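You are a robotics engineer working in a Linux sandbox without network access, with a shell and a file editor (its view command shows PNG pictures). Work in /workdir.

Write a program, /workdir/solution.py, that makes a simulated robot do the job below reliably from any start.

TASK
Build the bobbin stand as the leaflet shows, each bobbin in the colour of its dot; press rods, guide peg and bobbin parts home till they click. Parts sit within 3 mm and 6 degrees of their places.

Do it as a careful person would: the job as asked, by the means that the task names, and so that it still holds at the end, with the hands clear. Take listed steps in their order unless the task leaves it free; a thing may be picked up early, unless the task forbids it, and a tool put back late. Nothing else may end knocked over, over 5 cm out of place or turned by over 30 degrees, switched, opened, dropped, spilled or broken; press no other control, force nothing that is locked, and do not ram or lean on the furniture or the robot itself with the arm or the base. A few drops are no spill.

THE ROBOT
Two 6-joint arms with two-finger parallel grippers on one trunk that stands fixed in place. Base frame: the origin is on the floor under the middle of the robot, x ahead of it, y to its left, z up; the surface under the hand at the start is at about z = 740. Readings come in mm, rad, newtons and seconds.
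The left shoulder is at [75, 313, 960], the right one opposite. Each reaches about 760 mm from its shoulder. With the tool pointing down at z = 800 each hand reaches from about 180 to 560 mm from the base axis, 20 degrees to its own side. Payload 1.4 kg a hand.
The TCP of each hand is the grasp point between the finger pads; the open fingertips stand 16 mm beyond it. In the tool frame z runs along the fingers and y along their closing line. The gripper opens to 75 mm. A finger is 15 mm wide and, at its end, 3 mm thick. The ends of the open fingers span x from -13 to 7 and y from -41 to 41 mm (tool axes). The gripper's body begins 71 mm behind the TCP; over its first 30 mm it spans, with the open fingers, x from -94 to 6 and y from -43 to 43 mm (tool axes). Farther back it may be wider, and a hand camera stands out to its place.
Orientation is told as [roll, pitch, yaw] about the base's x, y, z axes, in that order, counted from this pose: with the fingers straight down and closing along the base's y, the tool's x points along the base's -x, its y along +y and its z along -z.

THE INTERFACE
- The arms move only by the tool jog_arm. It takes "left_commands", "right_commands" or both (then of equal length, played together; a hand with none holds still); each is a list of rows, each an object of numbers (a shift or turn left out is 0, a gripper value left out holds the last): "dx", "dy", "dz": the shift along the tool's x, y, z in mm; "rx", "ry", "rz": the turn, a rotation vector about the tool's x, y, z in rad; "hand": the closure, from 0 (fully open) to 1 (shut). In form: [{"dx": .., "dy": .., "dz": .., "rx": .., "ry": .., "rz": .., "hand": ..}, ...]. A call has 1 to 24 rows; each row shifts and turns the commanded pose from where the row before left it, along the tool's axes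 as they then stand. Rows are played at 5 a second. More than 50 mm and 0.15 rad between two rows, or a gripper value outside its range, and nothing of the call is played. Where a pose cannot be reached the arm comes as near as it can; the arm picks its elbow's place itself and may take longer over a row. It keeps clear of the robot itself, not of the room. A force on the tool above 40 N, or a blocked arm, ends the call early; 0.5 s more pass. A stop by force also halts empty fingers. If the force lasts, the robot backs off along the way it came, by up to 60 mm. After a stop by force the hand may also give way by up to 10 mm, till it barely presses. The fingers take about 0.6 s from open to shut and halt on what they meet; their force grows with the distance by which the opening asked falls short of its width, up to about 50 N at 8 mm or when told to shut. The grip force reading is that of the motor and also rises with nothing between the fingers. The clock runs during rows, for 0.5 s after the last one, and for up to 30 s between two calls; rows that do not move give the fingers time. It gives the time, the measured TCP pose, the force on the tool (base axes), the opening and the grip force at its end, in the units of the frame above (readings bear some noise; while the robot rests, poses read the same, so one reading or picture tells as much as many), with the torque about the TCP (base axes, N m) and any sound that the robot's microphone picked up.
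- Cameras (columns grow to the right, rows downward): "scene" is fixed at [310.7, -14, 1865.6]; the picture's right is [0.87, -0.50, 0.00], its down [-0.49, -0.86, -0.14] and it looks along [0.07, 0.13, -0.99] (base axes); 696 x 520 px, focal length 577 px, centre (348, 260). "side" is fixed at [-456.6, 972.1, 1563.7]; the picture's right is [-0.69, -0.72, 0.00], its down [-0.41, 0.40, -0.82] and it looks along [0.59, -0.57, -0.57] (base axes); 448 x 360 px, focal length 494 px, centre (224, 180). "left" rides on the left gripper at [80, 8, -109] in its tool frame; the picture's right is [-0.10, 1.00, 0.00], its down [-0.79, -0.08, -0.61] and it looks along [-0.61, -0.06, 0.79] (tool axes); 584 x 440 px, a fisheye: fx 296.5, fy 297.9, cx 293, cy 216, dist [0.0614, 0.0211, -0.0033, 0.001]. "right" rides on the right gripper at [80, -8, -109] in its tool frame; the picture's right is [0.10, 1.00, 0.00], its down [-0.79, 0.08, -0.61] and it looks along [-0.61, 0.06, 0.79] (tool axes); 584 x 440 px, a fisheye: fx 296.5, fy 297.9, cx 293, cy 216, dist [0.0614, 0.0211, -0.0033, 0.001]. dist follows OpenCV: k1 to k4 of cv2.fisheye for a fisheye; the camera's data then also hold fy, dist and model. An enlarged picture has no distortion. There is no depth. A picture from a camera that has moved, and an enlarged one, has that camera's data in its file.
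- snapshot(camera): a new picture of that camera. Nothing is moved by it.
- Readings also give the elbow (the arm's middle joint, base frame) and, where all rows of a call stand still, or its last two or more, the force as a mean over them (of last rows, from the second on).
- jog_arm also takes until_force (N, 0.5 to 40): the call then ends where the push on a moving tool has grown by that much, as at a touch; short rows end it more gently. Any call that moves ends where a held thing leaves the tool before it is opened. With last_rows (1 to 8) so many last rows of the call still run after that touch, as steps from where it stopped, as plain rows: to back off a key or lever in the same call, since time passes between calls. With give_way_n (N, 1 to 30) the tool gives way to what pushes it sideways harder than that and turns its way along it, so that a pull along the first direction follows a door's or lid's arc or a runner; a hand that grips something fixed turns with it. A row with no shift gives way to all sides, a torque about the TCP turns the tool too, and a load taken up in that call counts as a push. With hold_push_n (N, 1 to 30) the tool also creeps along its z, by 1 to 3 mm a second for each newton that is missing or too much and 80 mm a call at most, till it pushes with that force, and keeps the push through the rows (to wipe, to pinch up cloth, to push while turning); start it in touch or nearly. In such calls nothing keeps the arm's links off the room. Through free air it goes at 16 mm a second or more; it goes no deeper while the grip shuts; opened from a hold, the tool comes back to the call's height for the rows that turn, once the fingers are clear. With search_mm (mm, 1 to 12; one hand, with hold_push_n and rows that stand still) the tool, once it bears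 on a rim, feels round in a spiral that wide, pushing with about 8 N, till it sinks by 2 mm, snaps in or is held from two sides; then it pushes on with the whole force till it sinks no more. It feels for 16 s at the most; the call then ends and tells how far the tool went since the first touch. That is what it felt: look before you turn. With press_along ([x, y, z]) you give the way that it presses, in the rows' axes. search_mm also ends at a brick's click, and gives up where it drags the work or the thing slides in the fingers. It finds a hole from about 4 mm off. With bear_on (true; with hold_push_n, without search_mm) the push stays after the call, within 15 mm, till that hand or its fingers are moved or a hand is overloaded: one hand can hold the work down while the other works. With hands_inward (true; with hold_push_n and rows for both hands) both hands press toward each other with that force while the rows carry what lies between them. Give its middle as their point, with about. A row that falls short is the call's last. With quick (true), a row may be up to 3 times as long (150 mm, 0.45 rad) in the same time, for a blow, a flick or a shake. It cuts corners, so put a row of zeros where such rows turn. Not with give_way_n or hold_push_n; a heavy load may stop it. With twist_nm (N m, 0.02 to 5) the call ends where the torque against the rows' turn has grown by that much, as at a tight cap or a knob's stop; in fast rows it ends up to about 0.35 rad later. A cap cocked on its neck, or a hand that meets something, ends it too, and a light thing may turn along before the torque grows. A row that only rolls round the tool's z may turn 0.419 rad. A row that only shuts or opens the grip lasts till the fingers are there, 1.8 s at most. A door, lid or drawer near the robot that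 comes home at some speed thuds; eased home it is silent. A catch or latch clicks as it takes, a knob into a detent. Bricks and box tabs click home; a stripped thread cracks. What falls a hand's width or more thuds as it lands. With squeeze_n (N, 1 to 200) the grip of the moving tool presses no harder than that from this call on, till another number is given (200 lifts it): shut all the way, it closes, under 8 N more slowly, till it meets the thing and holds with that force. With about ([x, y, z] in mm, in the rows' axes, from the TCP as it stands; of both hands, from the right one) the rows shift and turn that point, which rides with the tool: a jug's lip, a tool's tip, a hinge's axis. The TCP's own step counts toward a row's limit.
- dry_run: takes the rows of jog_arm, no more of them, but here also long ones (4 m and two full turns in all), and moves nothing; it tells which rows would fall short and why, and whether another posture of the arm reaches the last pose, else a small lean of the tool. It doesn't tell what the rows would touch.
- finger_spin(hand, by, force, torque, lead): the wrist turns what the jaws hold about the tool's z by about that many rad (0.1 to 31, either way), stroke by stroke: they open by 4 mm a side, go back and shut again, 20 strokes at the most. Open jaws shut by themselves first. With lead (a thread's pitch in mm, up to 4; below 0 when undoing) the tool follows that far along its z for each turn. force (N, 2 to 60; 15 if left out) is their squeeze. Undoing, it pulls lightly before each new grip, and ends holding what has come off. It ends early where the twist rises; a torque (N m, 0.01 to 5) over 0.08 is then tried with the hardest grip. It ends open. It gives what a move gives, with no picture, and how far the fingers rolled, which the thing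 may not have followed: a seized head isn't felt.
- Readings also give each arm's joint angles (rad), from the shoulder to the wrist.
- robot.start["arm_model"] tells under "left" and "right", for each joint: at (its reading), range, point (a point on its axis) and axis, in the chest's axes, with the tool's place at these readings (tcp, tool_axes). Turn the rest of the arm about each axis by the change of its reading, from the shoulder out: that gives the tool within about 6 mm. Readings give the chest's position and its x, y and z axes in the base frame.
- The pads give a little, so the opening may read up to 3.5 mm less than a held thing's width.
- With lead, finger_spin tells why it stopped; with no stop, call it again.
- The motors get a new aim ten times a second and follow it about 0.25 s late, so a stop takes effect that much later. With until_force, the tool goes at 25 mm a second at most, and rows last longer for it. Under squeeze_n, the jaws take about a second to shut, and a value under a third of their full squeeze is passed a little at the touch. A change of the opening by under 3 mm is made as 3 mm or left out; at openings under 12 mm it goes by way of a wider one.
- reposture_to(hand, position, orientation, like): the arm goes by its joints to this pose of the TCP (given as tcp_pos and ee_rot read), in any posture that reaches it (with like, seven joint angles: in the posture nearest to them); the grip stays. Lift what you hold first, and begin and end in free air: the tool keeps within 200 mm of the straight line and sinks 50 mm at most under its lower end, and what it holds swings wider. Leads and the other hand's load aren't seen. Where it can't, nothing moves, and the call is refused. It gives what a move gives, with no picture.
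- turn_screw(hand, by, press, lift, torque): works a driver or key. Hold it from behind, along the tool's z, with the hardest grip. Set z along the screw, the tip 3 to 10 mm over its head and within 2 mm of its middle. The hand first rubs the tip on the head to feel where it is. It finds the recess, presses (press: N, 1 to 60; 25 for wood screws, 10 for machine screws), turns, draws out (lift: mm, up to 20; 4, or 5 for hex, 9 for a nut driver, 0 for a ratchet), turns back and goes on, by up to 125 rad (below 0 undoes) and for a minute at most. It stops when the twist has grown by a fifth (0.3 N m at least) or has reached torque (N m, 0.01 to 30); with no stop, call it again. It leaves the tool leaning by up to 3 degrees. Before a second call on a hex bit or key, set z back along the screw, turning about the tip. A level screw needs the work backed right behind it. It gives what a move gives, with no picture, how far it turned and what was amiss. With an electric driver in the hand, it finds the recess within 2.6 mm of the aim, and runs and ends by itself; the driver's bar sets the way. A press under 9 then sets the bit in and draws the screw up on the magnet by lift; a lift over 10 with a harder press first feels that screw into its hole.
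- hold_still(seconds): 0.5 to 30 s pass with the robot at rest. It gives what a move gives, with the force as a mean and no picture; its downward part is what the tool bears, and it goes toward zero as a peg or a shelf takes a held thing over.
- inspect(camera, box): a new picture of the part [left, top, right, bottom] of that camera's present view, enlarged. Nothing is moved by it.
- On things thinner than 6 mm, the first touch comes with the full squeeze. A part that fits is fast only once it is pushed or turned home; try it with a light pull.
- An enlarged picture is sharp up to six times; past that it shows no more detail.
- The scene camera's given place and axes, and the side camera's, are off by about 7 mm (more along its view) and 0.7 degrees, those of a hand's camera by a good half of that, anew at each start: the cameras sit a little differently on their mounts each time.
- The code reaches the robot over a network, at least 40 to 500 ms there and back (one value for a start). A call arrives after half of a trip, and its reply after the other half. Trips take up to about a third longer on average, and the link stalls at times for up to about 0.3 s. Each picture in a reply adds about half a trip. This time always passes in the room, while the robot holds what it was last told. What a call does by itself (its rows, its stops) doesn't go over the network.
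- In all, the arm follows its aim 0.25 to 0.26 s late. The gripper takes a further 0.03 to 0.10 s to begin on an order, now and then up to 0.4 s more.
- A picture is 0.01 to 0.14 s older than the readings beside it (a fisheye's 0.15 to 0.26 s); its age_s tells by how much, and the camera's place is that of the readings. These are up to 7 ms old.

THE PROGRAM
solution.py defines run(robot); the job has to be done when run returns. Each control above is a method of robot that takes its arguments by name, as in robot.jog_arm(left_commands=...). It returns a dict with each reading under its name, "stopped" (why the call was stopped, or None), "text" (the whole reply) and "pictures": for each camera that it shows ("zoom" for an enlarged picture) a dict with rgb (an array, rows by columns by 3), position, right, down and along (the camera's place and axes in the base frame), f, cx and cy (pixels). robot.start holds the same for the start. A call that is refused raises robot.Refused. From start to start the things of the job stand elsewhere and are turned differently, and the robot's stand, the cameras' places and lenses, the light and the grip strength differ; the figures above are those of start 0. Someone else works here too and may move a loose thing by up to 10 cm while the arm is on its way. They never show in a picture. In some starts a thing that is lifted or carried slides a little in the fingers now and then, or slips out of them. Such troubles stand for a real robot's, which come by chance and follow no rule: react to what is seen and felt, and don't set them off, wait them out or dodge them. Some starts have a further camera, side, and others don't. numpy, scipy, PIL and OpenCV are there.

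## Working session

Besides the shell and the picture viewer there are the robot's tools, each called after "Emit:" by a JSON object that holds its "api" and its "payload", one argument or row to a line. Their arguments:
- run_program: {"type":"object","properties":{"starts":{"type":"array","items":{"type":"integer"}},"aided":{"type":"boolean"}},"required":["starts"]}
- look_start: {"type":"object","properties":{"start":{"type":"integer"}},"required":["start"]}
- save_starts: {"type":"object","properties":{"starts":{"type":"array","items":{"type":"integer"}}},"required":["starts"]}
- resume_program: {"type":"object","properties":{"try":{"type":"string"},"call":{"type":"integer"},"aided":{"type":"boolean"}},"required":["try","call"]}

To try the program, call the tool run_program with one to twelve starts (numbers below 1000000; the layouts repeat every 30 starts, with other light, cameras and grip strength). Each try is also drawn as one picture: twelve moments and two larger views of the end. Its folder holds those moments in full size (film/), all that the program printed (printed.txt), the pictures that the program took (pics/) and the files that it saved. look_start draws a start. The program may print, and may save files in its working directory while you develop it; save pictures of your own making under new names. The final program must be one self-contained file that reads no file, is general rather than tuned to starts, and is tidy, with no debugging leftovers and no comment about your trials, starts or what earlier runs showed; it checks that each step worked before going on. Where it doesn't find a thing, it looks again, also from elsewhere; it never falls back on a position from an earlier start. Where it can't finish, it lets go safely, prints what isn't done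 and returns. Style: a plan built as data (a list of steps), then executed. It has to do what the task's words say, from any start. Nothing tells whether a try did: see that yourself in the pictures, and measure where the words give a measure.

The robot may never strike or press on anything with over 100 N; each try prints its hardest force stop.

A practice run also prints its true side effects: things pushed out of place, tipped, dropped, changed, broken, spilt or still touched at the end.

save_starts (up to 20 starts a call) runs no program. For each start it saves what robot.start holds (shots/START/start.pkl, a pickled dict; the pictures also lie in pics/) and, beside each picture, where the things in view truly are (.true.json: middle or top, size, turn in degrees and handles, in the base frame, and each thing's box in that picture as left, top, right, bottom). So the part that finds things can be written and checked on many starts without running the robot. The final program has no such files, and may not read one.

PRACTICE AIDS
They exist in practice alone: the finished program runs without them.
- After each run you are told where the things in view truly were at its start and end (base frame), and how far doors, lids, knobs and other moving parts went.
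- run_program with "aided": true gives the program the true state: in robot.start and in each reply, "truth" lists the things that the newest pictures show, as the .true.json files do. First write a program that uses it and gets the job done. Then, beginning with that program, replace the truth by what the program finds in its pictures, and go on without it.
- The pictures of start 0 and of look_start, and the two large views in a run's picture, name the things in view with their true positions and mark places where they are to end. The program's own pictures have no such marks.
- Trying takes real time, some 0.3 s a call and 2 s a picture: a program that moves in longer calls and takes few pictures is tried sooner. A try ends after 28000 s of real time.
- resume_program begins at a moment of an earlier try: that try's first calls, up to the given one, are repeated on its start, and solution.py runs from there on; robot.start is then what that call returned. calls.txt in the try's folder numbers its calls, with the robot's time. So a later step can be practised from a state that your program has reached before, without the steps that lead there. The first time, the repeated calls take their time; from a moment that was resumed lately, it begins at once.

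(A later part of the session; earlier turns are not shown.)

```bash
cd /workdir; cat src/f_arm.py src/k_job.py
```

```text
# ---------------------------------------------------------------------- arms

UNFIXED = np.eye(4)


class Trouble(Exception):
    """A step did not work out; it may be tried again."""


class Rig:
    """The robot with both arms, whose state follows every reply. The arms keep berth mm more from each other than from things."""

    def __init__(self, robot):
        self.robot, self.clicks, self.berth = robot, 0, 35.0
        self.arms = [Arm(self, name) for name in SIDES]
        self.note(robot.start)

    def note(self, reply):
        for arm in self.arms:
            arm.read(reply)
        self.clicks += any(word in str(reply.get("heard")) for word in ("snap", "click"))
        self.time = reply["time"]
        self.reply = reply  #dev
        if reply.get("heard") or reply.get("stopped"): trace("!!", reply["time"], reply.get("heard"), reply["stopped"])  #dev
        return reply

    def call(self, tool, **arguments):
        try:
            return self.note(getattr(self.robot, tool)(**arguments))
        except self.robot.Refused as refusal:
            raise Trouble(f"{tool} was refused: {refusal}")

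    def lens(self, name):
        view = View(self.robot.start["pictures"][name])
        view.mat = mat_tone(view)
        return view

    def look(self, name, lens, points=None):
        """A new view through the named camera's lens, enlarged on the points if there are any."""
        if points is None:
            picture = self.robot.snapshot(camera=name)["pictures"][name]
        else:
            pixels = lens.project(points)
            half = np.minimum(max(np.ptp(pixels, axis=0).max() / 2 + 12, 50), lens.size / 2)
            middle = np.clip((pixels.min(0) + pixels.max(0)) / 2, half, lens.size - half)
            box = [int(v) for v in (*(middle - half), *(middle + half))]
            picture = self.robot.inspect(camera=name, box=box)["pictures"]["zoom"]
        return View(picture, lens.camera, [arm.body() for arm in self.arms], lens.mat)


class Arm:
    """An arm and its camera. tool is the tool's true pose, with what the last look found amiss (fix) put right.

    The robot aims at the posture wish + lead, where lead makes up for the joints' friction.
    """

    def __init__(self, rig, name):
        self.rig, self.name, self.side = rig, name, SIDES[name]
        self.q, self.way, self.fix = None, 0.0, UNFIXED
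        self.held = self.load = None
        self.lens = rig.lens(name)
        self.model = ArmModel(self.side, inv(self.told(rig.robot.start)) @ self.lens.camera)

    def told(self, reply):
        turn = Rotation.from_euler("xyz", reply[f"{self.name}_ee_rot"]).as_matrix()
        return pose(turn @ FINGERS_DOWN, reply[f"{self.name}_tcp_pos"])

    def read(self, reply):
        q = joints(self.side, self.told(reply))
        if np.isnan(q).any():
            q = np.delete(reply[f"{self.name}_joint angles"], 2)
        before, self.q, self.width = self.q, q, reply[f"{self.name}_grip_width"]
        self.force = np.array(reply.get(f"{self.name}_mean force", reply[f"{self.name}_ft_force"]))  #dev
        if before is None:
            self.rebase(np.zeros(6))
        else:
            self.way = np.clip(self.way + (q[0] - before[0]) / 0.0015, -1, 1)
            self.update()

    def update(self, fix=None):
        self.fix = self.fix if fix is None else fix
        flex = self.model.sag * STIFFNESS * (self.wish + self.lead - self.q)
        self.tool = self.fix @ self.model.tool(self.q - flex, self.way)

    @property
    def other(self):
        return self.rig.arms[self is self.rig.arms[0]]

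    def body(self):
        return Body(gripper_shape(round(self.width)), self.tool)

    def bulk(self):
        """The arm's links and what the hand holds, as bodies."""
        links = [Body(Shape().hull((axis[:, None] + BALL).reshape(-1, 3)), np.eye(4)) for axis in self.model.links(self.q)]
        return links + ([Body(self.load.shape, self.tool @ self.load.pose)] if self.load else [])

    def points(self, T):
        """Points all over the arm and its load with the tool at T, for the other arm to keep away from."""
        hand = [PALM.skin[::6], fingers(FINGER.skin[::3], self.width)]
        if self.load:
            hand.append(apply(self.load.pose, self.load.shape.skin[::6]))
        links = np.vstack(self.model.links(np.nan_to_num(self.model.rough(T))))
        return np.r_[apply(T, np.vstack(hand)), (links[:, None] + BALL).reshape(-1, 3)]

    def look(self, points=None):
        self.lens.camera = self.tool @ self.model.mount
        return self.rig.look(self.name, self.lens, points)

    def rebase(self, lead):
        """Takes the posture that the arm has for the one that it was sent to."""
        self.wish, self.lead, self.trim = self.q, lead, np.zeros(6)
        self.update()

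    def jog(self, rows, **options):
        reply = self.rig.call("jog_arm", **{f"{self.name}_commands": rows}, **options)
        if reply["stopped"]:
            self.rebase(np.zeros(6))
        return reply

    def play(self, postures, rest=0, **options):
        """Moves through postures and rests for some rows. A row that falls short leaves the aim somewhere along it."""
        postures = np.array([*postures, *[postures[-1]] * rest]) + self.trim
        for first in range(0, len(postures), 24):
            wishes, leads = [self.wish, *postures[first:first + 24]], [self.lead]
            for change in np.diff(wishes, axis=0):
                leads.append(np.clip(leads[-1] + 1.5 * change, -FRICTION, FRICTION))
            aims = [forward(self.side, q) for q in np.add(wishes, leads)]
            steps = [untwist(inv(A) @ B).round(6).tolist() for A, B in zip(aims, aims[1:])]
            reply = self.jog([dict(zip(("dx", "dy", "dz", "rx", "ry", "rz"), step)) for step in steps], **options)
            if reply["stopped"]:
                break
            shortfall = "".join(str(reply[key]) for key in reply if "reach" in key)
            row = int(re.findall(r"\d+", shortfall + " 1")[0])
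            self.wish, self.lead = (np.mean(wishes[row - 1:row + 1], 0), leads[row]) if shortfall else (wishes[-1], leads[-1])
            self.update()
            if shortfall:
                trace("SHORT", shortfall, self.tool[:3, 3], self.other.tool[:3, 3], self.q)  #dev
                self.rig.berth = min(self.rig.berth + 15 * ("other arm" in shortfall), 80)
                raise Trouble(f"the {self.name} arm fell short")
        return reply

    def posture(self, T):
        q = self.model.readings(inv(self.fix) @ T, self.way)
        if leeway(q) < -0.15:
            raise Trouble(f"the {self.name} arm cannot reach there")
        return q

    def follow(self, path, speed=44):
        """Goes through free air along a list of postures, starting and ending gently."""
        fine = np.vstack([between(self.side, a, b, speed / 4, speed / 1400) for a, b in zip(path, path[1:])])
        marks, last, self.fix = [0], len(fine) - 1, UNFIXED
        while marks[-1] < last:
            marks.append(marks[-1] + int(np.clip(min(marks[-1] + 2, (last - marks[-1]) / 2), 1, 4)))
        self.rebase(self.lead)
        check(self.play(fine[marks], rest=1))
        trace("  followed", (1000 * (self.wish - self.q)).round())  #dev
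        self.rebase(self.lead)

    def straight(self, *tools, step=15, rest=0, **options):
        """Moves the tool along straight lines through the given poses."""
        postures = []
        for A, B in zip((self.fix @ self.model.tool(self.wish - self.trim, self.way), *tools), tools):
            change = untwist(inv(A) @ B)
            count = int(max(norm(change[:3]) / step, norm(change[3:]) / 0.08)) + 1
            postures += [self.posture(blend(A, B, (i + 1) / count)) for i in range(count)]
        return self.play(postures, rest, **options)

    def settle(self, T, mm, points=np.zeros((1, 3)), tries=6):
        """Goes to the pose T and corrects the aim until points that ride with the tool are in place."""
        for _ in range(tries):
            check(self.straight(T))
            miss = inv(self.tool) @ T
            off = norm(apply(miss, points) - points, axis=1).max()
            trace("settle", deg(untwist(miss)), off)  #dev
            if off < mm and norm(untwist(miss)[3:]) < 0.015 * mm:
                return
            self.trim = np.clip(self.trim + 0.4 * (self.posture(T) - self.q), -0.02, 0.02)
        if off > mm + 3:
            self.trim = np.zeros(6)
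            raise Trouble(f"something is in the way of the {self.name} hand")

    def push(self, T, point, *forces):
        """Holds the pose T while a point of the tool exerts one force after another."""
        q, aims = self.posture(T), [self.wish - self.trim]
        for force in np.array(forces) @ T[:3, :3] @ forward(self.side, q)[:3, :3].T:
            aims += [*between(self.side, aims[-1], self.model.strained(q, point, force), 8, 0.04)]
            aims.append(aims[-1])
        return self.play(aims[1:], rest=1)

    def open(self, width):
        """Sets the fingers to an opening; 0 grips."""
        return self.jog([{"hand": float(np.clip(1 - width / 75, 0, 1))}, {}])


def check(reply):
    if reply["stopped"]:
        raise Trouble(f"a move was stopped: {reply['stopped']}")


# ------------------------------------------------------------------- the job

# A step seats one part: seat is the place of its foot on the plank, gates are the heights of the
# rims that the foot has to pass on its way down, and force (N) is the most that it is pressed with.
# A keyed part clicks only when it is turned the right way.
Step = namedtuple("Step", "kind colour seat gates force clicks keyed", defaults=(32, True, False))
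PLAN = [
    Step(PEG_KIND, None, PEG_HOLE - 13 * UP, [0]),
    *(Step(ROD_KIND, None, hole - 18 * UP, [0]) for hole in ROD_HOLES),
    *(Step(WHORL_KIND, colour, hole, [ROD_TOP], force=8, clicks=False) for colour, hole in zip(COLOURS, ROD_HOLES)),
    *(Step(CORE_KIND, colour, hole + 18 * UP, [ROD_TOP, 28]) for colour, hole in zip(COLOURS, ROD_HOLES)),
    *(Step(END_KIND, colour, hole + 78 * UP, [ROD_TOP, 88], keyed=True) for colour, hole in zip(COLOURS, ROD_HOLES)),
    Step(RAIL_KIND, None, ROD_HOLES[1] + 118 * UP, [ROD_TOP], force=10, clicks=False),
]
Errand = namedtuple("Errand", "step part move")
MOVES_PER_STEP, PATIENCE = 14, 9000


def suits(part, step):
    return part.kind is step.kind and part.colour == step.colour


class Job:
    """Works through the plan, one errand of a hand at a time."""

    def __init__(self, robot):
        self.bench = Bench(Rig(robot), [Part(step.kind, step.colour) for step in PLAN])
        self.todo, self.unclicked, self.errand, self.stance, self.setbacks = list(PLAN), [], None, None, 0

    def seat(self, step):
        return Spot(self.bench.plank.pose @ shift(*step.seat), step.gates[0] - step.seat[2] + HOVER, step.force)

    def prepare(self):
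        """Finds the plank, lets each arm learn its errors on it, and takes stock of the trays."""
        bench = self.bench
        persist(bench.find_plank)
        bench.find_leaflet()
        for arm in bench.arms:
            persist(bench.calibrate, arm)
            persist(bench.survey, arm)

    def work(self):
        moves = 0
        while self.todo:
            if moves == MOVES_PER_STEP or self.bench.rig.time > PATIENCE:
                raise Trouble("too many attempts have failed")
            left = len(self.todo)
            try:
                self.advance()
            except Trouble as trouble:
                print(f"Trying again: {trouble}.")
                trace("TROUBLE", trouble)  #dev
                persist(self.recover)
            moves = moves + 1 if len(self.todo) == left else 0

    def advance(self):
        """Takes a part unless one is in hand, and brings it to its seat or to a resting place."""
        self.stance = None
        self.bench.find_plank()
        if not self.errand:
            errand = step, part, move = self.choose()
            trace("===", str(part), move.arm.name, move.score, tilt_of(move.pick.tool), tilt_of(move.place.tool), "seat" if move.target.force else "rest", self.bench.rig.reply["time"])  #dev
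            self.errand, self.stance, self.setbacks = errand, move.pick, 0
            Hand(self.bench, move.arm).take(part, move, 0 if self.threaded(part.pose, step) else part.kind.lift)
            checkpoint(self)  #dev
        step, part, move = self.errand
        hand, target = Hand(self.bench, move.arm), self.seat(step) if move.target.force else move.target
        if self.threaded(hand.where(), step):
            self.fit(hand, step, move.pick._replace(tool=move.arm.tool))
        else:
            place = self.stance = self.place_for(move, target)
            if not place or self.setbacks > 2:
                self.put_aside(hand)
            elif target.force:
                self.fit(hand, step, place)
            else:
                hand.set_down(place.tool, place.opening, part.kind.lift)
        self.errand = None
        checkpoint(self)  #dev

    def choose(self):
        """The next errand: a part on its way to a seat of the present stage, or one that is in the way of it."""
        bench, kind = self.bench, self.todo[0].kind
        side = next(SIDES[name] for name, tray in TRAYS.items() if kind in tray.kinds)
        stage = sorted((s for s in self.todo if s.kind is kind), key=lambda s: -norm(self.seat(s).pose[:3, 3] - column(side)))
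        for part in bench.loose():
            if part.kind is kind and part.lost:
                seats = [self.seat(s).pose for s in stage if suits(part, s)]
                seats = [seat for seat in seats if norm(seat[:2, 3] - part.whereabouts) < 60]
                bench.hunt(part, [Part(kind, part.colour, shift(0, 0, up) @ seat) for seat in seats for up in (0, 9)])
        pairs = [(step, part) for step in stage for part in bench.loose() if suits(part, step)]
        pairs.sort(key=lambda pair: not self.threaded(pair[1].pose, pair[0]))
        for step, part in pairs:
            if kind is CORE_KIND and not part.oriented and not self.threaded(part.pose, step):
                bench.orient(part)
            planner = bench.planner(part)
            if self.threaded(part.pose, step):
                picks = planner.stances(Spot(part.pose, 14, step.force))
                move = planner.move(picks, picks, self.seat(step))
            else:
                move = planner.first_move(planner.stances(part.spot), self.seat(step), bench.rests(part))
            if move:
                return Errand(step, part, move)
        for _, part in pairs:
            for blocker in bench.blockers(part):
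                step, planner = next(s for s in self.todo if suits(blocker, s)), bench.planner(blocker)
                move = planner.by_rest(planner.stances(blocker.spot), self.seat(step), bench.rests(blocker, part))
                if move:
                    return Errand(step, blocker, move)
        pairs[0][1].lost = True
        raise Trouble(f"there is no way to take the {pairs[0][1]}")

    def threaded(self, at, step):
        """Whether a part with the pose at already stands on the axis of a step's seat."""
        ends = apply(inv(self.seat(step).pose) @ at, [(0, 0, 0), 2 * step.kind.middle])
        return norm(ends[:, :2], axis=1).max() < 9 and ends[:, 2].min() < step.gates[0] - step.seat[2] - 2

    def place_for(self, move, target):
        """The planned stance at the target, or a new one after a setback, if the part has slid or if the target has moved."""
        arm = move.arm
        changes = untwist(inv(move.grasp.pose) @ arm.load.pose), untwist(inv(move.target.pose) @ target.pose)
        if not self.setbacks and all(norm(change[:3]) < 4 and norm(change[3:]) < 0.1 for change in changes):
            return move.place._replace(tool=move.place.tool @ move.grasp.pose @ inv(arm.load.pose))
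        return self.bench.planner(arm.held, holder=arm).stances(target).get(0)

    def guide(self, hand, step, near):
        """A guide to that pose of the held part on its seat which is most like a given one."""
        return Guide(hand, step, min(self.seat(step).pose @ step.kind.turns, key=lambda T: norm(T[:3, :3] - near[:3, :3])))

    def fit(self, hand, step, place):
        """Seats the part in a hand, lets go of it and checks that it sits right."""
        part, guide = hand.arm.held, self.guide(hand, step, place.tool @ hand.arm.load.pose)
        try:
            if not self.threaded(hand.where(), step):
                guide.hover()
            guide.lead()
        finally:
            if guide.clicked:
                self.tick_off(step, part, guide.goal(0))
        part.pose, part.views = guide.goal(0), []
        hand.release(place.opening)
        if not guide.clicked:
            guide.verify()
            self.tick_off(step, part, part.pose)
            self.unclicked += [part] * step.clicks
        print("seated", part, guide.clicked, round(self.bench.rig.time))  #dev

    def tick_off(self, step, part, at):
        part.pose, part.seated = at, True
        self.todo = [other for other in self.todo if other is not step]

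    def put_aside(self, hand):
        """Sets a held part down on a free spot, or lets it go as close above one as the hand can get."""
        arm, part = hand.arm, hand.arm.held
        planner = self.bench.planner(part, holder=arm)
        for up in (0, 10, 25, 50, 90):
            for rest in self.bench.rests(part):
                place = planner.stances(rest._replace(pose=shift(0, 0, up) @ rest.pose)).get(0)
                if place:
                    hand.set_down(place.tool, place.opening, part.kind.lift)
                    part.pose, part.lost = rest.pose, up > 0
                    return
        raise Trouble(f"there is no place to set the {part} down")

    def recover(self):
        """Notes which stance did not work, and frees the hand from a part that has slipped out or is on the stand."""
        self.setbacks += 1
        if self.stance:
            self.bench.flops.append(self.stance.tool)
        if not self.errand:
            return
        step, part, move = self.errand
        arm, hand = move.arm, Hand(self.bench, move.arm)
        with contextlib.suppress(Trouble):
            self.bench.park(arm.other)
        if arm.held and part.seated:
            arm.straight(arm.tool, step=5)
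            hand.release(arm.width + 14)
        elif arm.held and arm.width < 3:
            part.near, part.pose, part.lost = hand.where()[:2, 3], None, True
            hand.release(20)
        elif arm.held:
            self.guide(hand, step, hand.where()).break_off()
        if not arm.held:
            self.errand = None

    def stand_clear(self):
        """Sets down whatever is still held and takes both hands away."""
        for arm in self.bench.arms:
            with contextlib.suppress(Trouble):
                if arm.held:
                    persist(self.put_aside, Hand(self.bench, arm))
        for arm in self.bench.arms:
            with contextlib.suppress(Trouble):
                persist(self.bench.park, arm)
            arm.open(75)


def persist(action, *arguments):
    """Does something, trying up to three times."""
    for tries_left in (2, 1, 0):
        try:
            return action(*arguments)
        except Trouble as trouble:
            trace("TROUBLE", trouble)  #dev
            if not tries_left:
                raise
            print(f"Trying again: {trouble}.")


def run(robot):
    job = Job(robot)
    try:
        job.prepare()
        checkpoint(job)  #dev
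        job.work()
    except Trouble as trouble:
        print(f"Giving up: {trouble}.")
    job.stand_clear()
    for step in job.todo:
        print(f"Not done: the {Part(step.kind, step.colour)} is not fitted.")
    for part in job.unclicked:
        print(f"Not done: the {part} is in its place but has not clicked.")
    if not job.todo and not job.unclicked:
        print("The bobbin stand is built.")
```

```bash
cd /workdir; cat src/h_plan.py src/hh_lies.py src/d_model.py src/e_room.py
```

```text
# ------------------------------------------------------- grasps and stances

ROD_TOP = 130.0
BACK_OFF, HOVER = 50.0, 30.0
Grasp = namedtuple("Grasp", "pose width merit")
Stance = namedtuple("Stance", "score tool opening")
Move = namedtuple("Move", "score arm grasp pick place target")
# A pose of a part, how far it has to go straight up from there, and the force (N) that presses it if this is its seat.
Spot = namedtuple("Spot", "pose rise force", defaults=(0,))


class Kind:
    """A sort of part: its shape, how it may be held, and the turns that leave it unchanged.

    lift is how far it has to rise straight up from where it lies.
    """

    def __init__(self, name, shape, grasps, spins=36, two_ended=False, lift=16):
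        self.name, self.shape, self.lift = name, shape, lift
        self.height = shape.corners[:, 2].max()
        self.middle = UP * self.height / 2
        self.grasps = [g for g in grasps if PALM.gap(apply(g.pose, shape.skin), 9) > 5]
        turns = [flat(0, 0, 0, a) for a in np.arange(spins) * 2 * np.pi / spins]
        self.flip = pose(rot(EX * np.pi), 2 * self.middle)
        self.turns = np.array(turns + [self.flip @ T for T in turns if two_ended])


def grasp(tilt, contact, at, width, merit):
    """The upright part's point at is held at the pads' point contact, the tool leaning by tilt degrees."""
    upright = pose(tool_pose((0, 0, 0), 0, np.radians(tilt))[:3, :3].T, contact)
    return Grasp(upright @ shift(*-np.asarray(at, float)), width, merit)


def end_grasps(length, contact, merit):
    """Grasps of a lying part between its two ends."""
    return [Grasp(pose(rot(EX * a), contact) @ shift(0, 0, -length / 2), length, merit) for a in (np.pi / 2, -np.pi / 2)]


def tip_drop(tilt, contact):
    """How far the fingertips reach below the contact point of a tool that leans by tilt degrees."""
    down = np.sin(np.radians(tilt)) * EX + np.cos(np.radians(tilt)) * UP
    return ((FINGER.corners - contact) @ down).max()


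def boss_grasps(width):
    """Grasps of the boss on top of a disc, with the fingertips just above the disc."""
    contacts = [(tilt, np.array([3.5 if tilt > 25 else 1.0, 0, 13])) for tilt in (-35, -25, -15, 0, 15, 25, 35, 42, 49, 55, 62)]
    return [grasp(tilt, c, UP * (19 + tip_drop(tilt, c)), width, -(tilt / 70) ** 2) for tilt, c in contacts]


TILTS = (-60, -50, -40, -25, -10, 10, 25, 35, 45, 55, 62, 70)
CROSSWISE = (-120, -105, -90, -75, 80, 90, 105, 120, 130, 140)
ROD_GRASPS = [grasp(t, (0, 0, 4), UP * h, 8, -h / 150 - ((t - 35) / 60) ** 2) for t in TILTS for h in (60, 80, 105, 130)]
ROD_GRASPS += [grasp(t, (x, 0, 13.5), UP * h, 8, -2) for h in (74, 110)
               for t, x in ((62, -3), (70, -3), (90, 1), (-75, 5), (-60, 5), (-50, 5))]
CORE_GRASPS = [grasp(t, (0, 0, 6), UP * h, 33, -((t - 20) / 90) ** 2 - h / 100) for t in TILTS for h in (35, 48)]
CORE_GRASPS += [grasp(t, (0, 0, z), UP * h, 33, -1 - (z + h) / 50) for t in (-75, 80, 90) for z in (6, 11) for h in (35, 56)]
CORE_GRASPS += end_grasps(70, (0, 0, 4), -3)
PEG_GRASPS = [grasp(t, c, UP * (h + tip_drop(t, c)), 18, merit) for t in TILTS for h, merit in ((16, 0), (44, -1))
              for c in [np.array([-4.0, 0, 8] if t > 0 else [1.0, 0, 11])]]
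PEG_GRASPS += [grasp(t, (1 + 2 * (t > 110), 0, z), UP * h, 18, merit - (z - 11) / 4)
               for t in CROSSWISE for z in (11, 13.5) for h, merit in ((21, 0), (54, -1))]
PEG_GRASPS += end_grasps(61, (1, 0, 10), -1.5) + end_grasps(61, (3, 0, 12), -2)
RAIL_GRASPS = [grasp(t, (1, 0, 8), (x, 0, 3 + tip_drop(t, (1, 0, 8))), 22, -(x / 70) ** 2 - (t / 70) ** 2)
               for t in (-35, -20, 0, 15, 30, 45, 55) for x in range(-88, 89, 22)]

PEG_KIND = Kind("guide peg", PEG, PEG_GRASPS)
ROD_KIND = Kind("rod", ROD, ROD_GRASPS, two_ended=True, lift=40)
WHORL_KIND = Kind("whorl", WHORL, boss_grasps(15.6))
CORE_KIND = Kind("core", CORE, CORE_GRASPS)
END_KIND = Kind("end", END, boss_grasps(24.4), lift=22)
RAIL_KIND = Kind("rail", RAIL, RAIL_GRASPS, spins=2)


class Planner:
    """Finds how a part gets from where it lies to its seat, by way of a resting place if need be."""

    def __init__(self, bench, clutter, kind, holds):
        self.bench, self.clutter, self.kind, self.holds = bench, clutter, kind, holds

    def stance(self, arm, hold, spot):
        """The best way for an arm to hold a part at a spot, or None."""
        tools = spot.pose @ self.kind.turns @ inv(hold.pose)
        lean = np.abs(tools[:, 2, 1])
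        lowest = (tools[:, 2, :3] @ fingers(FINGER.corners, hold.width).T).min(1) + tools[:, 2, 3]
        tools = tools[(lean < 0.6) & (lowest > self.clutter.floor)]
        if not len(tools):
            return None
        lifts = np.linspace(0, spot.rise, int(spot.rise / 25) + 2)
        paths = np.stack([shift(0, 0, up) @ tools for up in lifts] + [tools @ shift(0, 0, -BACK_OFF * k) for k in (0.5, 1)], 1)
        postures = arm.model.rough(paths)
        room = leeway(postures).min(1)
        wring = np.nan_to_num((postures[:, 0, 4] - np.pi / 2) ** 2 + 0.3 * postures[:, 0, 5] ** 2)
        hopes = 6 * np.minimum(room - 0.35, 0) - 0.3 * wring - 8 * tools[:, 2, 1] ** 2
        for flop in self.bench.flops:
            hopes -= 1.5 * np.exp(-(((tools - flop) / (0.5, 0.5, 0.5, 40)) ** 2).sum((1, 2)))
        best = None
        for i in sorted(np.flatnonzero(room > 0.06), key=lambda i: -hopes[i]):
            for spare, cost in ((24, 0), (14, 0.3), (8, 0.8)):
                if best and hopes[i] - cost <= best.score:
                    break
                slack, opening = 6.0, min(hold.width + spare, 75)
                for k, T in enumerate(paths[i]):
                    if slack > 0:
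                        slack = self.clutter.slack(arm.model, T, hold.width if 0 < k < len(lifts) else opening, enough=slack, graze=9)
                score = hopes[i] - cost - 1.5 * (1 - slack / 6) ** 2
                if slack > 0 and spot.force:
                    score -= ramp(self.bench.room_to_press(arm, tools[i], hold.pose[:3, 3], 0.85 * spot.force), 3, -15) * 2
                if slack > 0 and (not best or score > best.score):
                    best = Stance(score, tools[i], opening)
        return best

    def stances(self, spot, among=None):
        """The stance for each of the holds that has one at a spot."""
        lowest = apply(spot.pose, self.kind.shape.corners)[:, 2].min()
        self.clutter.floor = min(self.bench.support(*apply(spot.pose, self.kind.middle)[:2]), TRAY, lowest)
        found = {i: self.stance(*self.holds[i], spot) for i in (range(len(self.holds)) if among is None else among)}
        return {i: s for i, s in found.items() if s}

    def ease(self, stances):
        return max((s.score + self.holds[i][1].merit for i, s in stances.items()), default=-np.inf)

    def move(self, picks, places, target):
        moves = [Move(self.holds[i][1].merit + picks[i].score + places[i].score, *self.holds[i], picks[i], places[i], target)
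                 for i in picks.keys() & places.keys()]
        return max(moves, key=lambda m: m.score, default=None)

    def direct(self, picks, target):
        return self.move(picks, self.stances(target, picks), target)

    def by_rest(self, picks, seat, rests):
        """The move to the best resting place, scored with the move from there to the seat, or None."""
        places, best = self.stances(seat), None
        if not (picks and places):
            return None
        ideal = self.ease(picks) + self.ease(places)
        for count, rest in enumerate(rests):
            if best and best.score > ideal - 0.5 - count / 10:
                break
            first = self.direct(picks, rest)
            second = first and self.direct(places, rest)
            if second and (not best or first.score + second.score > best.score):
                best = first._replace(score=first.score + second.score)
        return best

    def first_move(self, picks, seat, rests):
        """The first move on the best way to the seat, or None."""
        move = self.direct(picks, seat)
        if move and move.score > -4.5:
            return move
        detour = self.by_rest(picks, seat, rests)
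        return detour if not move or detour and detour.score - 1 > move.score else move


def viewpoints(arm, target, distances, elevations, count=4000):
    """Tool poses within easy reach whose camera looks past the fingers at the target."""
    low, high = np.transpose([distances, np.radians(elevations), (-np.pi, np.pi), (0.08, 0.36), (-0.35, 0.35)])
    distance, elevation, azimuth, above, aside = np.random.default_rng(0).uniform(low, high, (count, 5)).T
    sight = np.c_[np.cos(elevation) * np.cos(azimuth), np.cos(elevation) * np.sin(azimuth), -np.sin(elevation)]
    angles = np.c_[azimuth + aside, elevation + above - np.pi / 2]
    tools = np.tile(np.eye(4), (count, 1, 1))
    tools[:, :3, :3] = Rotation.from_euler("ZY", angles).as_matrix() @ FINGERS_DOWN
    tools[:, :3, 3] = target - sight * distance[:, None] - tools[:, :3, :3] @ arm.model.mount[:3, 3]
    return tools[leeway(arm.model.rough(tools)) > 0.2]


def parking(arm):
    """Tool poses on an arm's own side, the handiest first."""
    spots = itertools.product((310, 230), (310, 390, 470), (1010, 1100, 1190), (0, 0.6, 1.2), (0.45, 1.0))
    tools = np.array([tool_pose((x, y * arm.side, z), yaw * arm.side, tilt) for x, y, z, yaw, tilt in spots])
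    postures = arm.model.rough(tools)
    order = np.argsort(norm(postures - postures[0], axis=1))
    return tools[order][leeway(postures[order]) > 0.15]


def in_sight(arm, T, points, bodies=()):
    """Which of the points the hand's camera sees with the tool at T."""
    camera = T @ arm.model.mount
    seen = arm.lens.shows(arm.lens.project(points, camera), 15)
    for body in (Body(gripper_shape(round(arm.width)), T), *bodies):
        if seen.any():
            seen &= ~body.hides(camera[:3, 3], points, 1.0)
    return seen


# ------------------------------------------------------ how loose parts rest

Lie = namedtuple("Lie", "pose yaws template")
ON_SIDE = pose(rot(EY * np.pi / 2))
HUB, DISC_FACE, AROUND_DISC = ring(8.5, n=8), ring(24), ring(37)
LIES = {
    WHORL_KIND: [Lie(np.eye(4), [0], [(None, 762, DISC_FACE, 1), (None, 762, AROUND_DISC, -0.8), ("white", 774, HUB, -0.7)])],
    END_KIND: [Lie(np.eye(4), [0], [(None, 762, DISC_FACE, 0.6), (None, 762, AROUND_DISC, -0.8), ("white", 774, HUB, 0.5)])],
    CORE_KIND: [Lie(np.eye(4), [0], [(None, 805, ring(12.5), 1), (None, 805, ring(26), -1)]),
                Lie(shift(-35, 0, 16.5) @ ON_SIDE, degrees(0, 180, 7.5),
                    [(None, 762, np.r_[patch(22, 11, 5, 3), patch(31, 6, 2, 2)], 1), (None, 762, border(41, 23, 6, 3), -1)])],
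    PEG_KIND: [Lie(shift(-30, 0, 9) @ ON_SIDE, degrees(0, 360, 10),
                   [("ivory", 756, np.r_[patch(4, 5, 2, 2, (-11, 0)), patch(3, 5, 2, 2, (23, 0)), patch(6, 2, 3, 2, (6, 0))], 1),
                    ("ivory", 756, border(31, 15, 7, 2, (5, 0)), -1)])],
    RAIL_KIND: [Lie(np.eye(4), degrees(0, 180, 2), [("beech", 762, patch(101, 7, 14, 2), 1), ("beech", 762, patch(95, 20, 10, 2), -0.6),
                                                    ("beech", 762, patch(113, 5, 2, 2), -0.4)])],
    ROD_KIND: [Lie(shift(-74, 0, 4) @ ON_SIDE, degrees(0, 180, 2), [("steel", 748, patch(70, 1.5, 14, 2), 1),
                                                                    ("steel", 748, border(84, 12, 10, 1), -1)])]}


# --------------------------------------------------------------- calibration

class ArmModel:
    """Where a tool truly is for given joint readings, learned from looks at the plank.

    The unknowns are the errors of the arm's base and of the hand, the joints' zero errors,
    their sag under the links' weight, and the play of the first joint.
    """

    SCALE = np.r_[[15] * 3, [0.015] * 3, [3] * 3, [0.01] * 3, [0.025] * 6,
                  [0.0005, 0.001, 0.003, 0.006, 0.002], 0.001]
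    USUAL = np.r_[8, 0, 0, 0, -0.012, 0, [0] * 9, 0.03, 0, 0, [0.0005, 0.0007, 0.007, 0.012, 0], -0.0015]
    TYPICAL = np.array([0, 0.5, 1.7, 0.5, 1.57, 0])

    def __init__(self, side, mount):
        self.side, self.mount, self.looks = side, mount, []
        self.adopt(np.zeros(len(self.SCALE)))

    def adopt(self, errors):
        self.errors, self.values = errors, self.USUAL + errors * self.SCALE
        self.base = shift(*column(self.side)) @ twist(self.values[:6]) @ shift(*-column(self.side))
        self.hand, self.sag = twist(self.values[6:12]), np.r_[0, self.values[18:23]]
        self.usual = self.offsets(self.TYPICAL)

    def offsets(self, q, way=0.0):
        return self.values[12:18] + self.sag * weight_torques(self.side, q) + np.r_[self.values[23] * way, np.zeros(5)]

    def tool(self, q, way=0.0):
        return self.base @ forward(self.side, q + self.offsets(q, way)) @ self.hand

    def links(self, q):
        """Points along the axis of the upper arm, and along those of the forearm and wrist."""
        shoulder, elbow, fore, wrist = apply(self.base, chain(self.side, q + self.usual)[0])
        return np.linspace(shoulder, elbow, 9), np.r_[np.linspace(elbow, fore, 9), np.linspace(fore, wrist, 3)]

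    def rough(self, T):
        """The joint readings for a true pose or a stack of them, with the usual sag."""
        return joints(self.side, inv(self.base) @ T @ inv(self.hand)) - self.usual

    def readings(self, T, way=0.0):
        """The joint readings at which the tool truly has the pose T."""
        q = self.rough(T)
        true = q + self.usual
        for _ in range(3):
            q = true - self.offsets(q, way)
        return q

    def strained(self, q, point, force):
        """The posture to aim at for a point of the tool to exert a force (N) in the posture q."""
        return q + push_torques(self.side, q, point, force) * (1 / STIFFNESS + self.sag)

    def learn(self, q, way, camera, plank):
        """Adds a look in which the plank, seen from the pose camera, was aligned as the body plank."""
        back = np.kron(np.eye(2), plank.pose[:3, :3].T)
        noise = back @ (plank.covariance + spread(0.4, 0.1)) @ back.T
        self.looks.append((q, way, inv(camera) @ plank.pose, np.linalg.cholesky(np.linalg.inv(noise)).T))

    def misfits(self, plank, errors):
        self.adopt(errors)
        return np.array([weight @ untwist(inv(plank) @ self.tool(q, way) @ self.mount @ seen)
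                         for q, way, seen, weight in self.looks])

    def solve(self, plank):
        errors = self.errors
        for _ in range(3):
            misfit = self.misfits(plank, errors)
            trust = np.repeat(1 / np.sqrt(1 + (misfit ** 2).sum(1) / 25), 6)
            slopes = np.array([(self.misfits(plank, errors + 1e-4 * e) - misfit).ravel() * trust / 1e-4
                               for e in np.eye(len(errors))])
            information = slopes @ slopes.T + np.eye(len(errors))
            errors = errors - np.linalg.solve(information, slopes @ (misfit.ravel() * trust) + errors)
        return norm(self.misfits(plank, errors), axis=1)


# ---------------------------------------------------------------- collisions

LINK_RADIUS = 42.0
BALL = LINK_RADIUS * unit([v for v in itertools.product((-1, 0, 1), repeat=3) if any(v)])
Load = namedtuple("Load", "shape pose")


def fingers(points, width):
    """Points of one finger, on both fingers at an opening."""
    return np.vstack([(points + (0, width / 2, 0)) * (1, sign, 1) for sign in (1, -1)])


def room_around(points, T, links, width, load, enough, least=0.0):
    """The room (mm) between points and an arm with its load, beyond the safety margins; told between least and enough."""
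    local = apply(inv(T), points[norm(points - apply(T, (-10, 0, -90)), axis=1) < 150 + enough])
    room = PALM.gap(local, enough + 4) - 4
    local[:, 1] = np.abs(local[:, 1]) - width / 2
    room = FINGER.gap(local, room + 1) - 1
    reach = LINK_RADIUS + 8 + enough
    near = points[((points > links.min(0) - reach) & (points < links.max(0) + reach)).all(1)]
    if room >= least and len(near):
        room = min(room, cdist(near, links).min() - LINK_RADIUS - 8)
    if room >= least and load:
        room = load.shape.gap(apply(inv(T @ load.pose), points), room)
    return room


class Clutter:
    """All that an arm must not touch: points on things, the floor, the walls, and by a wide berth the other arm."""

    def __init__(self, points, walls, floor, other, berth):
        self.points, self.walls, self.floor, self.other, self.berth = points, walls, floor, other, berth

    def slack(self, model, T, width, load=None, enough=8.0, least=0.0, graze=0.0):
        """The room (mm) left around the arm, told between least and enough.

        The fingertips are taken to be graze mm farther from the floor than they are.
        """
        q = model.rough(T)
        if leeway(q) < -0.1:
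            return -100.0
        upper, links = model.links(q)
        tips, palm = apply(T, fingers(FINGER.corners, width)), apply(T, PALM.corners)
        sideways = np.r_[tips[:, 1], palm[:, 1], links[:, 1] - LINK_RADIUS, links[:, 1] + LINK_RADIUS]
        slack = min(enough, tips[:, 2].min() + graze - self.floor, palm[:, 2].min() - self.floor - 4,
                    sideways.min() - self.walls[0], self.walls[1] - sideways.max(),
                    PALM.gap(apply(inv(T), upper), 99) - LINK_RADIUS - 5)
        if load:
            slack = min(slack, apply(T @ load.pose, load.shape.corners)[:, 2].min() - self.floor)
        for points, berth in ((self.other, self.berth), (self.points, 0)):
            if slack >= least and len(points):
                slack = room_around(points, T, links, width, load, slack + berth, least + berth) - berth
        return slack

    def route(self, model, start, goal, width, load, margin):
        """Postures from start to goal that keep margin mm of slack, or None."""
        ends = [model.tool(q) for q in (start, goal)]
        spare = [self.slack(model, T, width, load, margin, -50) for T in ends]

        def clear(a, b):
            path = between(model.side, a, b, 12, 0.06)
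            for i in sorted(range(len(path)), key=lambda i: i % 5):
                T = model.tool(path[i])
                need = min(margin, *(s - 1 + 0.1 * norm(T[:3, 3] - end[:3, 3]) for s, end in zip(spare, ends)))
                if self.slack(model, T, width, load, margin, need) < need - 1e-6:
                    return False
            return True

        if clear(start, goal):
            return [start, goal]
        rng = np.random.default_rng(0)
        for scatter in np.linspace(0, 1, 80):
            stops = []
            for T in ends:
                away = rng.uniform(40, 200) * UP - rng.uniform(0, 100) * T[:3, 2] + scatter * rng.normal(0, 60, 3)
                stops.append(model.rough(shift(*away) @ T) + scatter * rng.normal(0, 0.15, 6))
            for via in ([stops[0]], [stops[1]], stops):
                path = [start, *via, goal]
                if leeway(np.array(via)).min() > 0.05 and all(clear(a, b) for a, b in zip(path, path[1:])):
                    return path
        return None


def between(side, a, b, mm, turn):
    """Postures after a up to b, evenly spaced, in steps of the tool under mm and turn."""
    tools = [forward(side, q) for q in np.linspace(a, b, 7)]
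    steps = np.array([untwist(inv(A) @ B) for A, B in zip(tools, tools[1:])])
    count = int(6 * max(norm(steps[:, :3], axis=1).max() / mm, norm(steps[:, 3:], axis=1).max() / turn)) + 1
    return np.linspace(a, b, count + 1)[1:]
```

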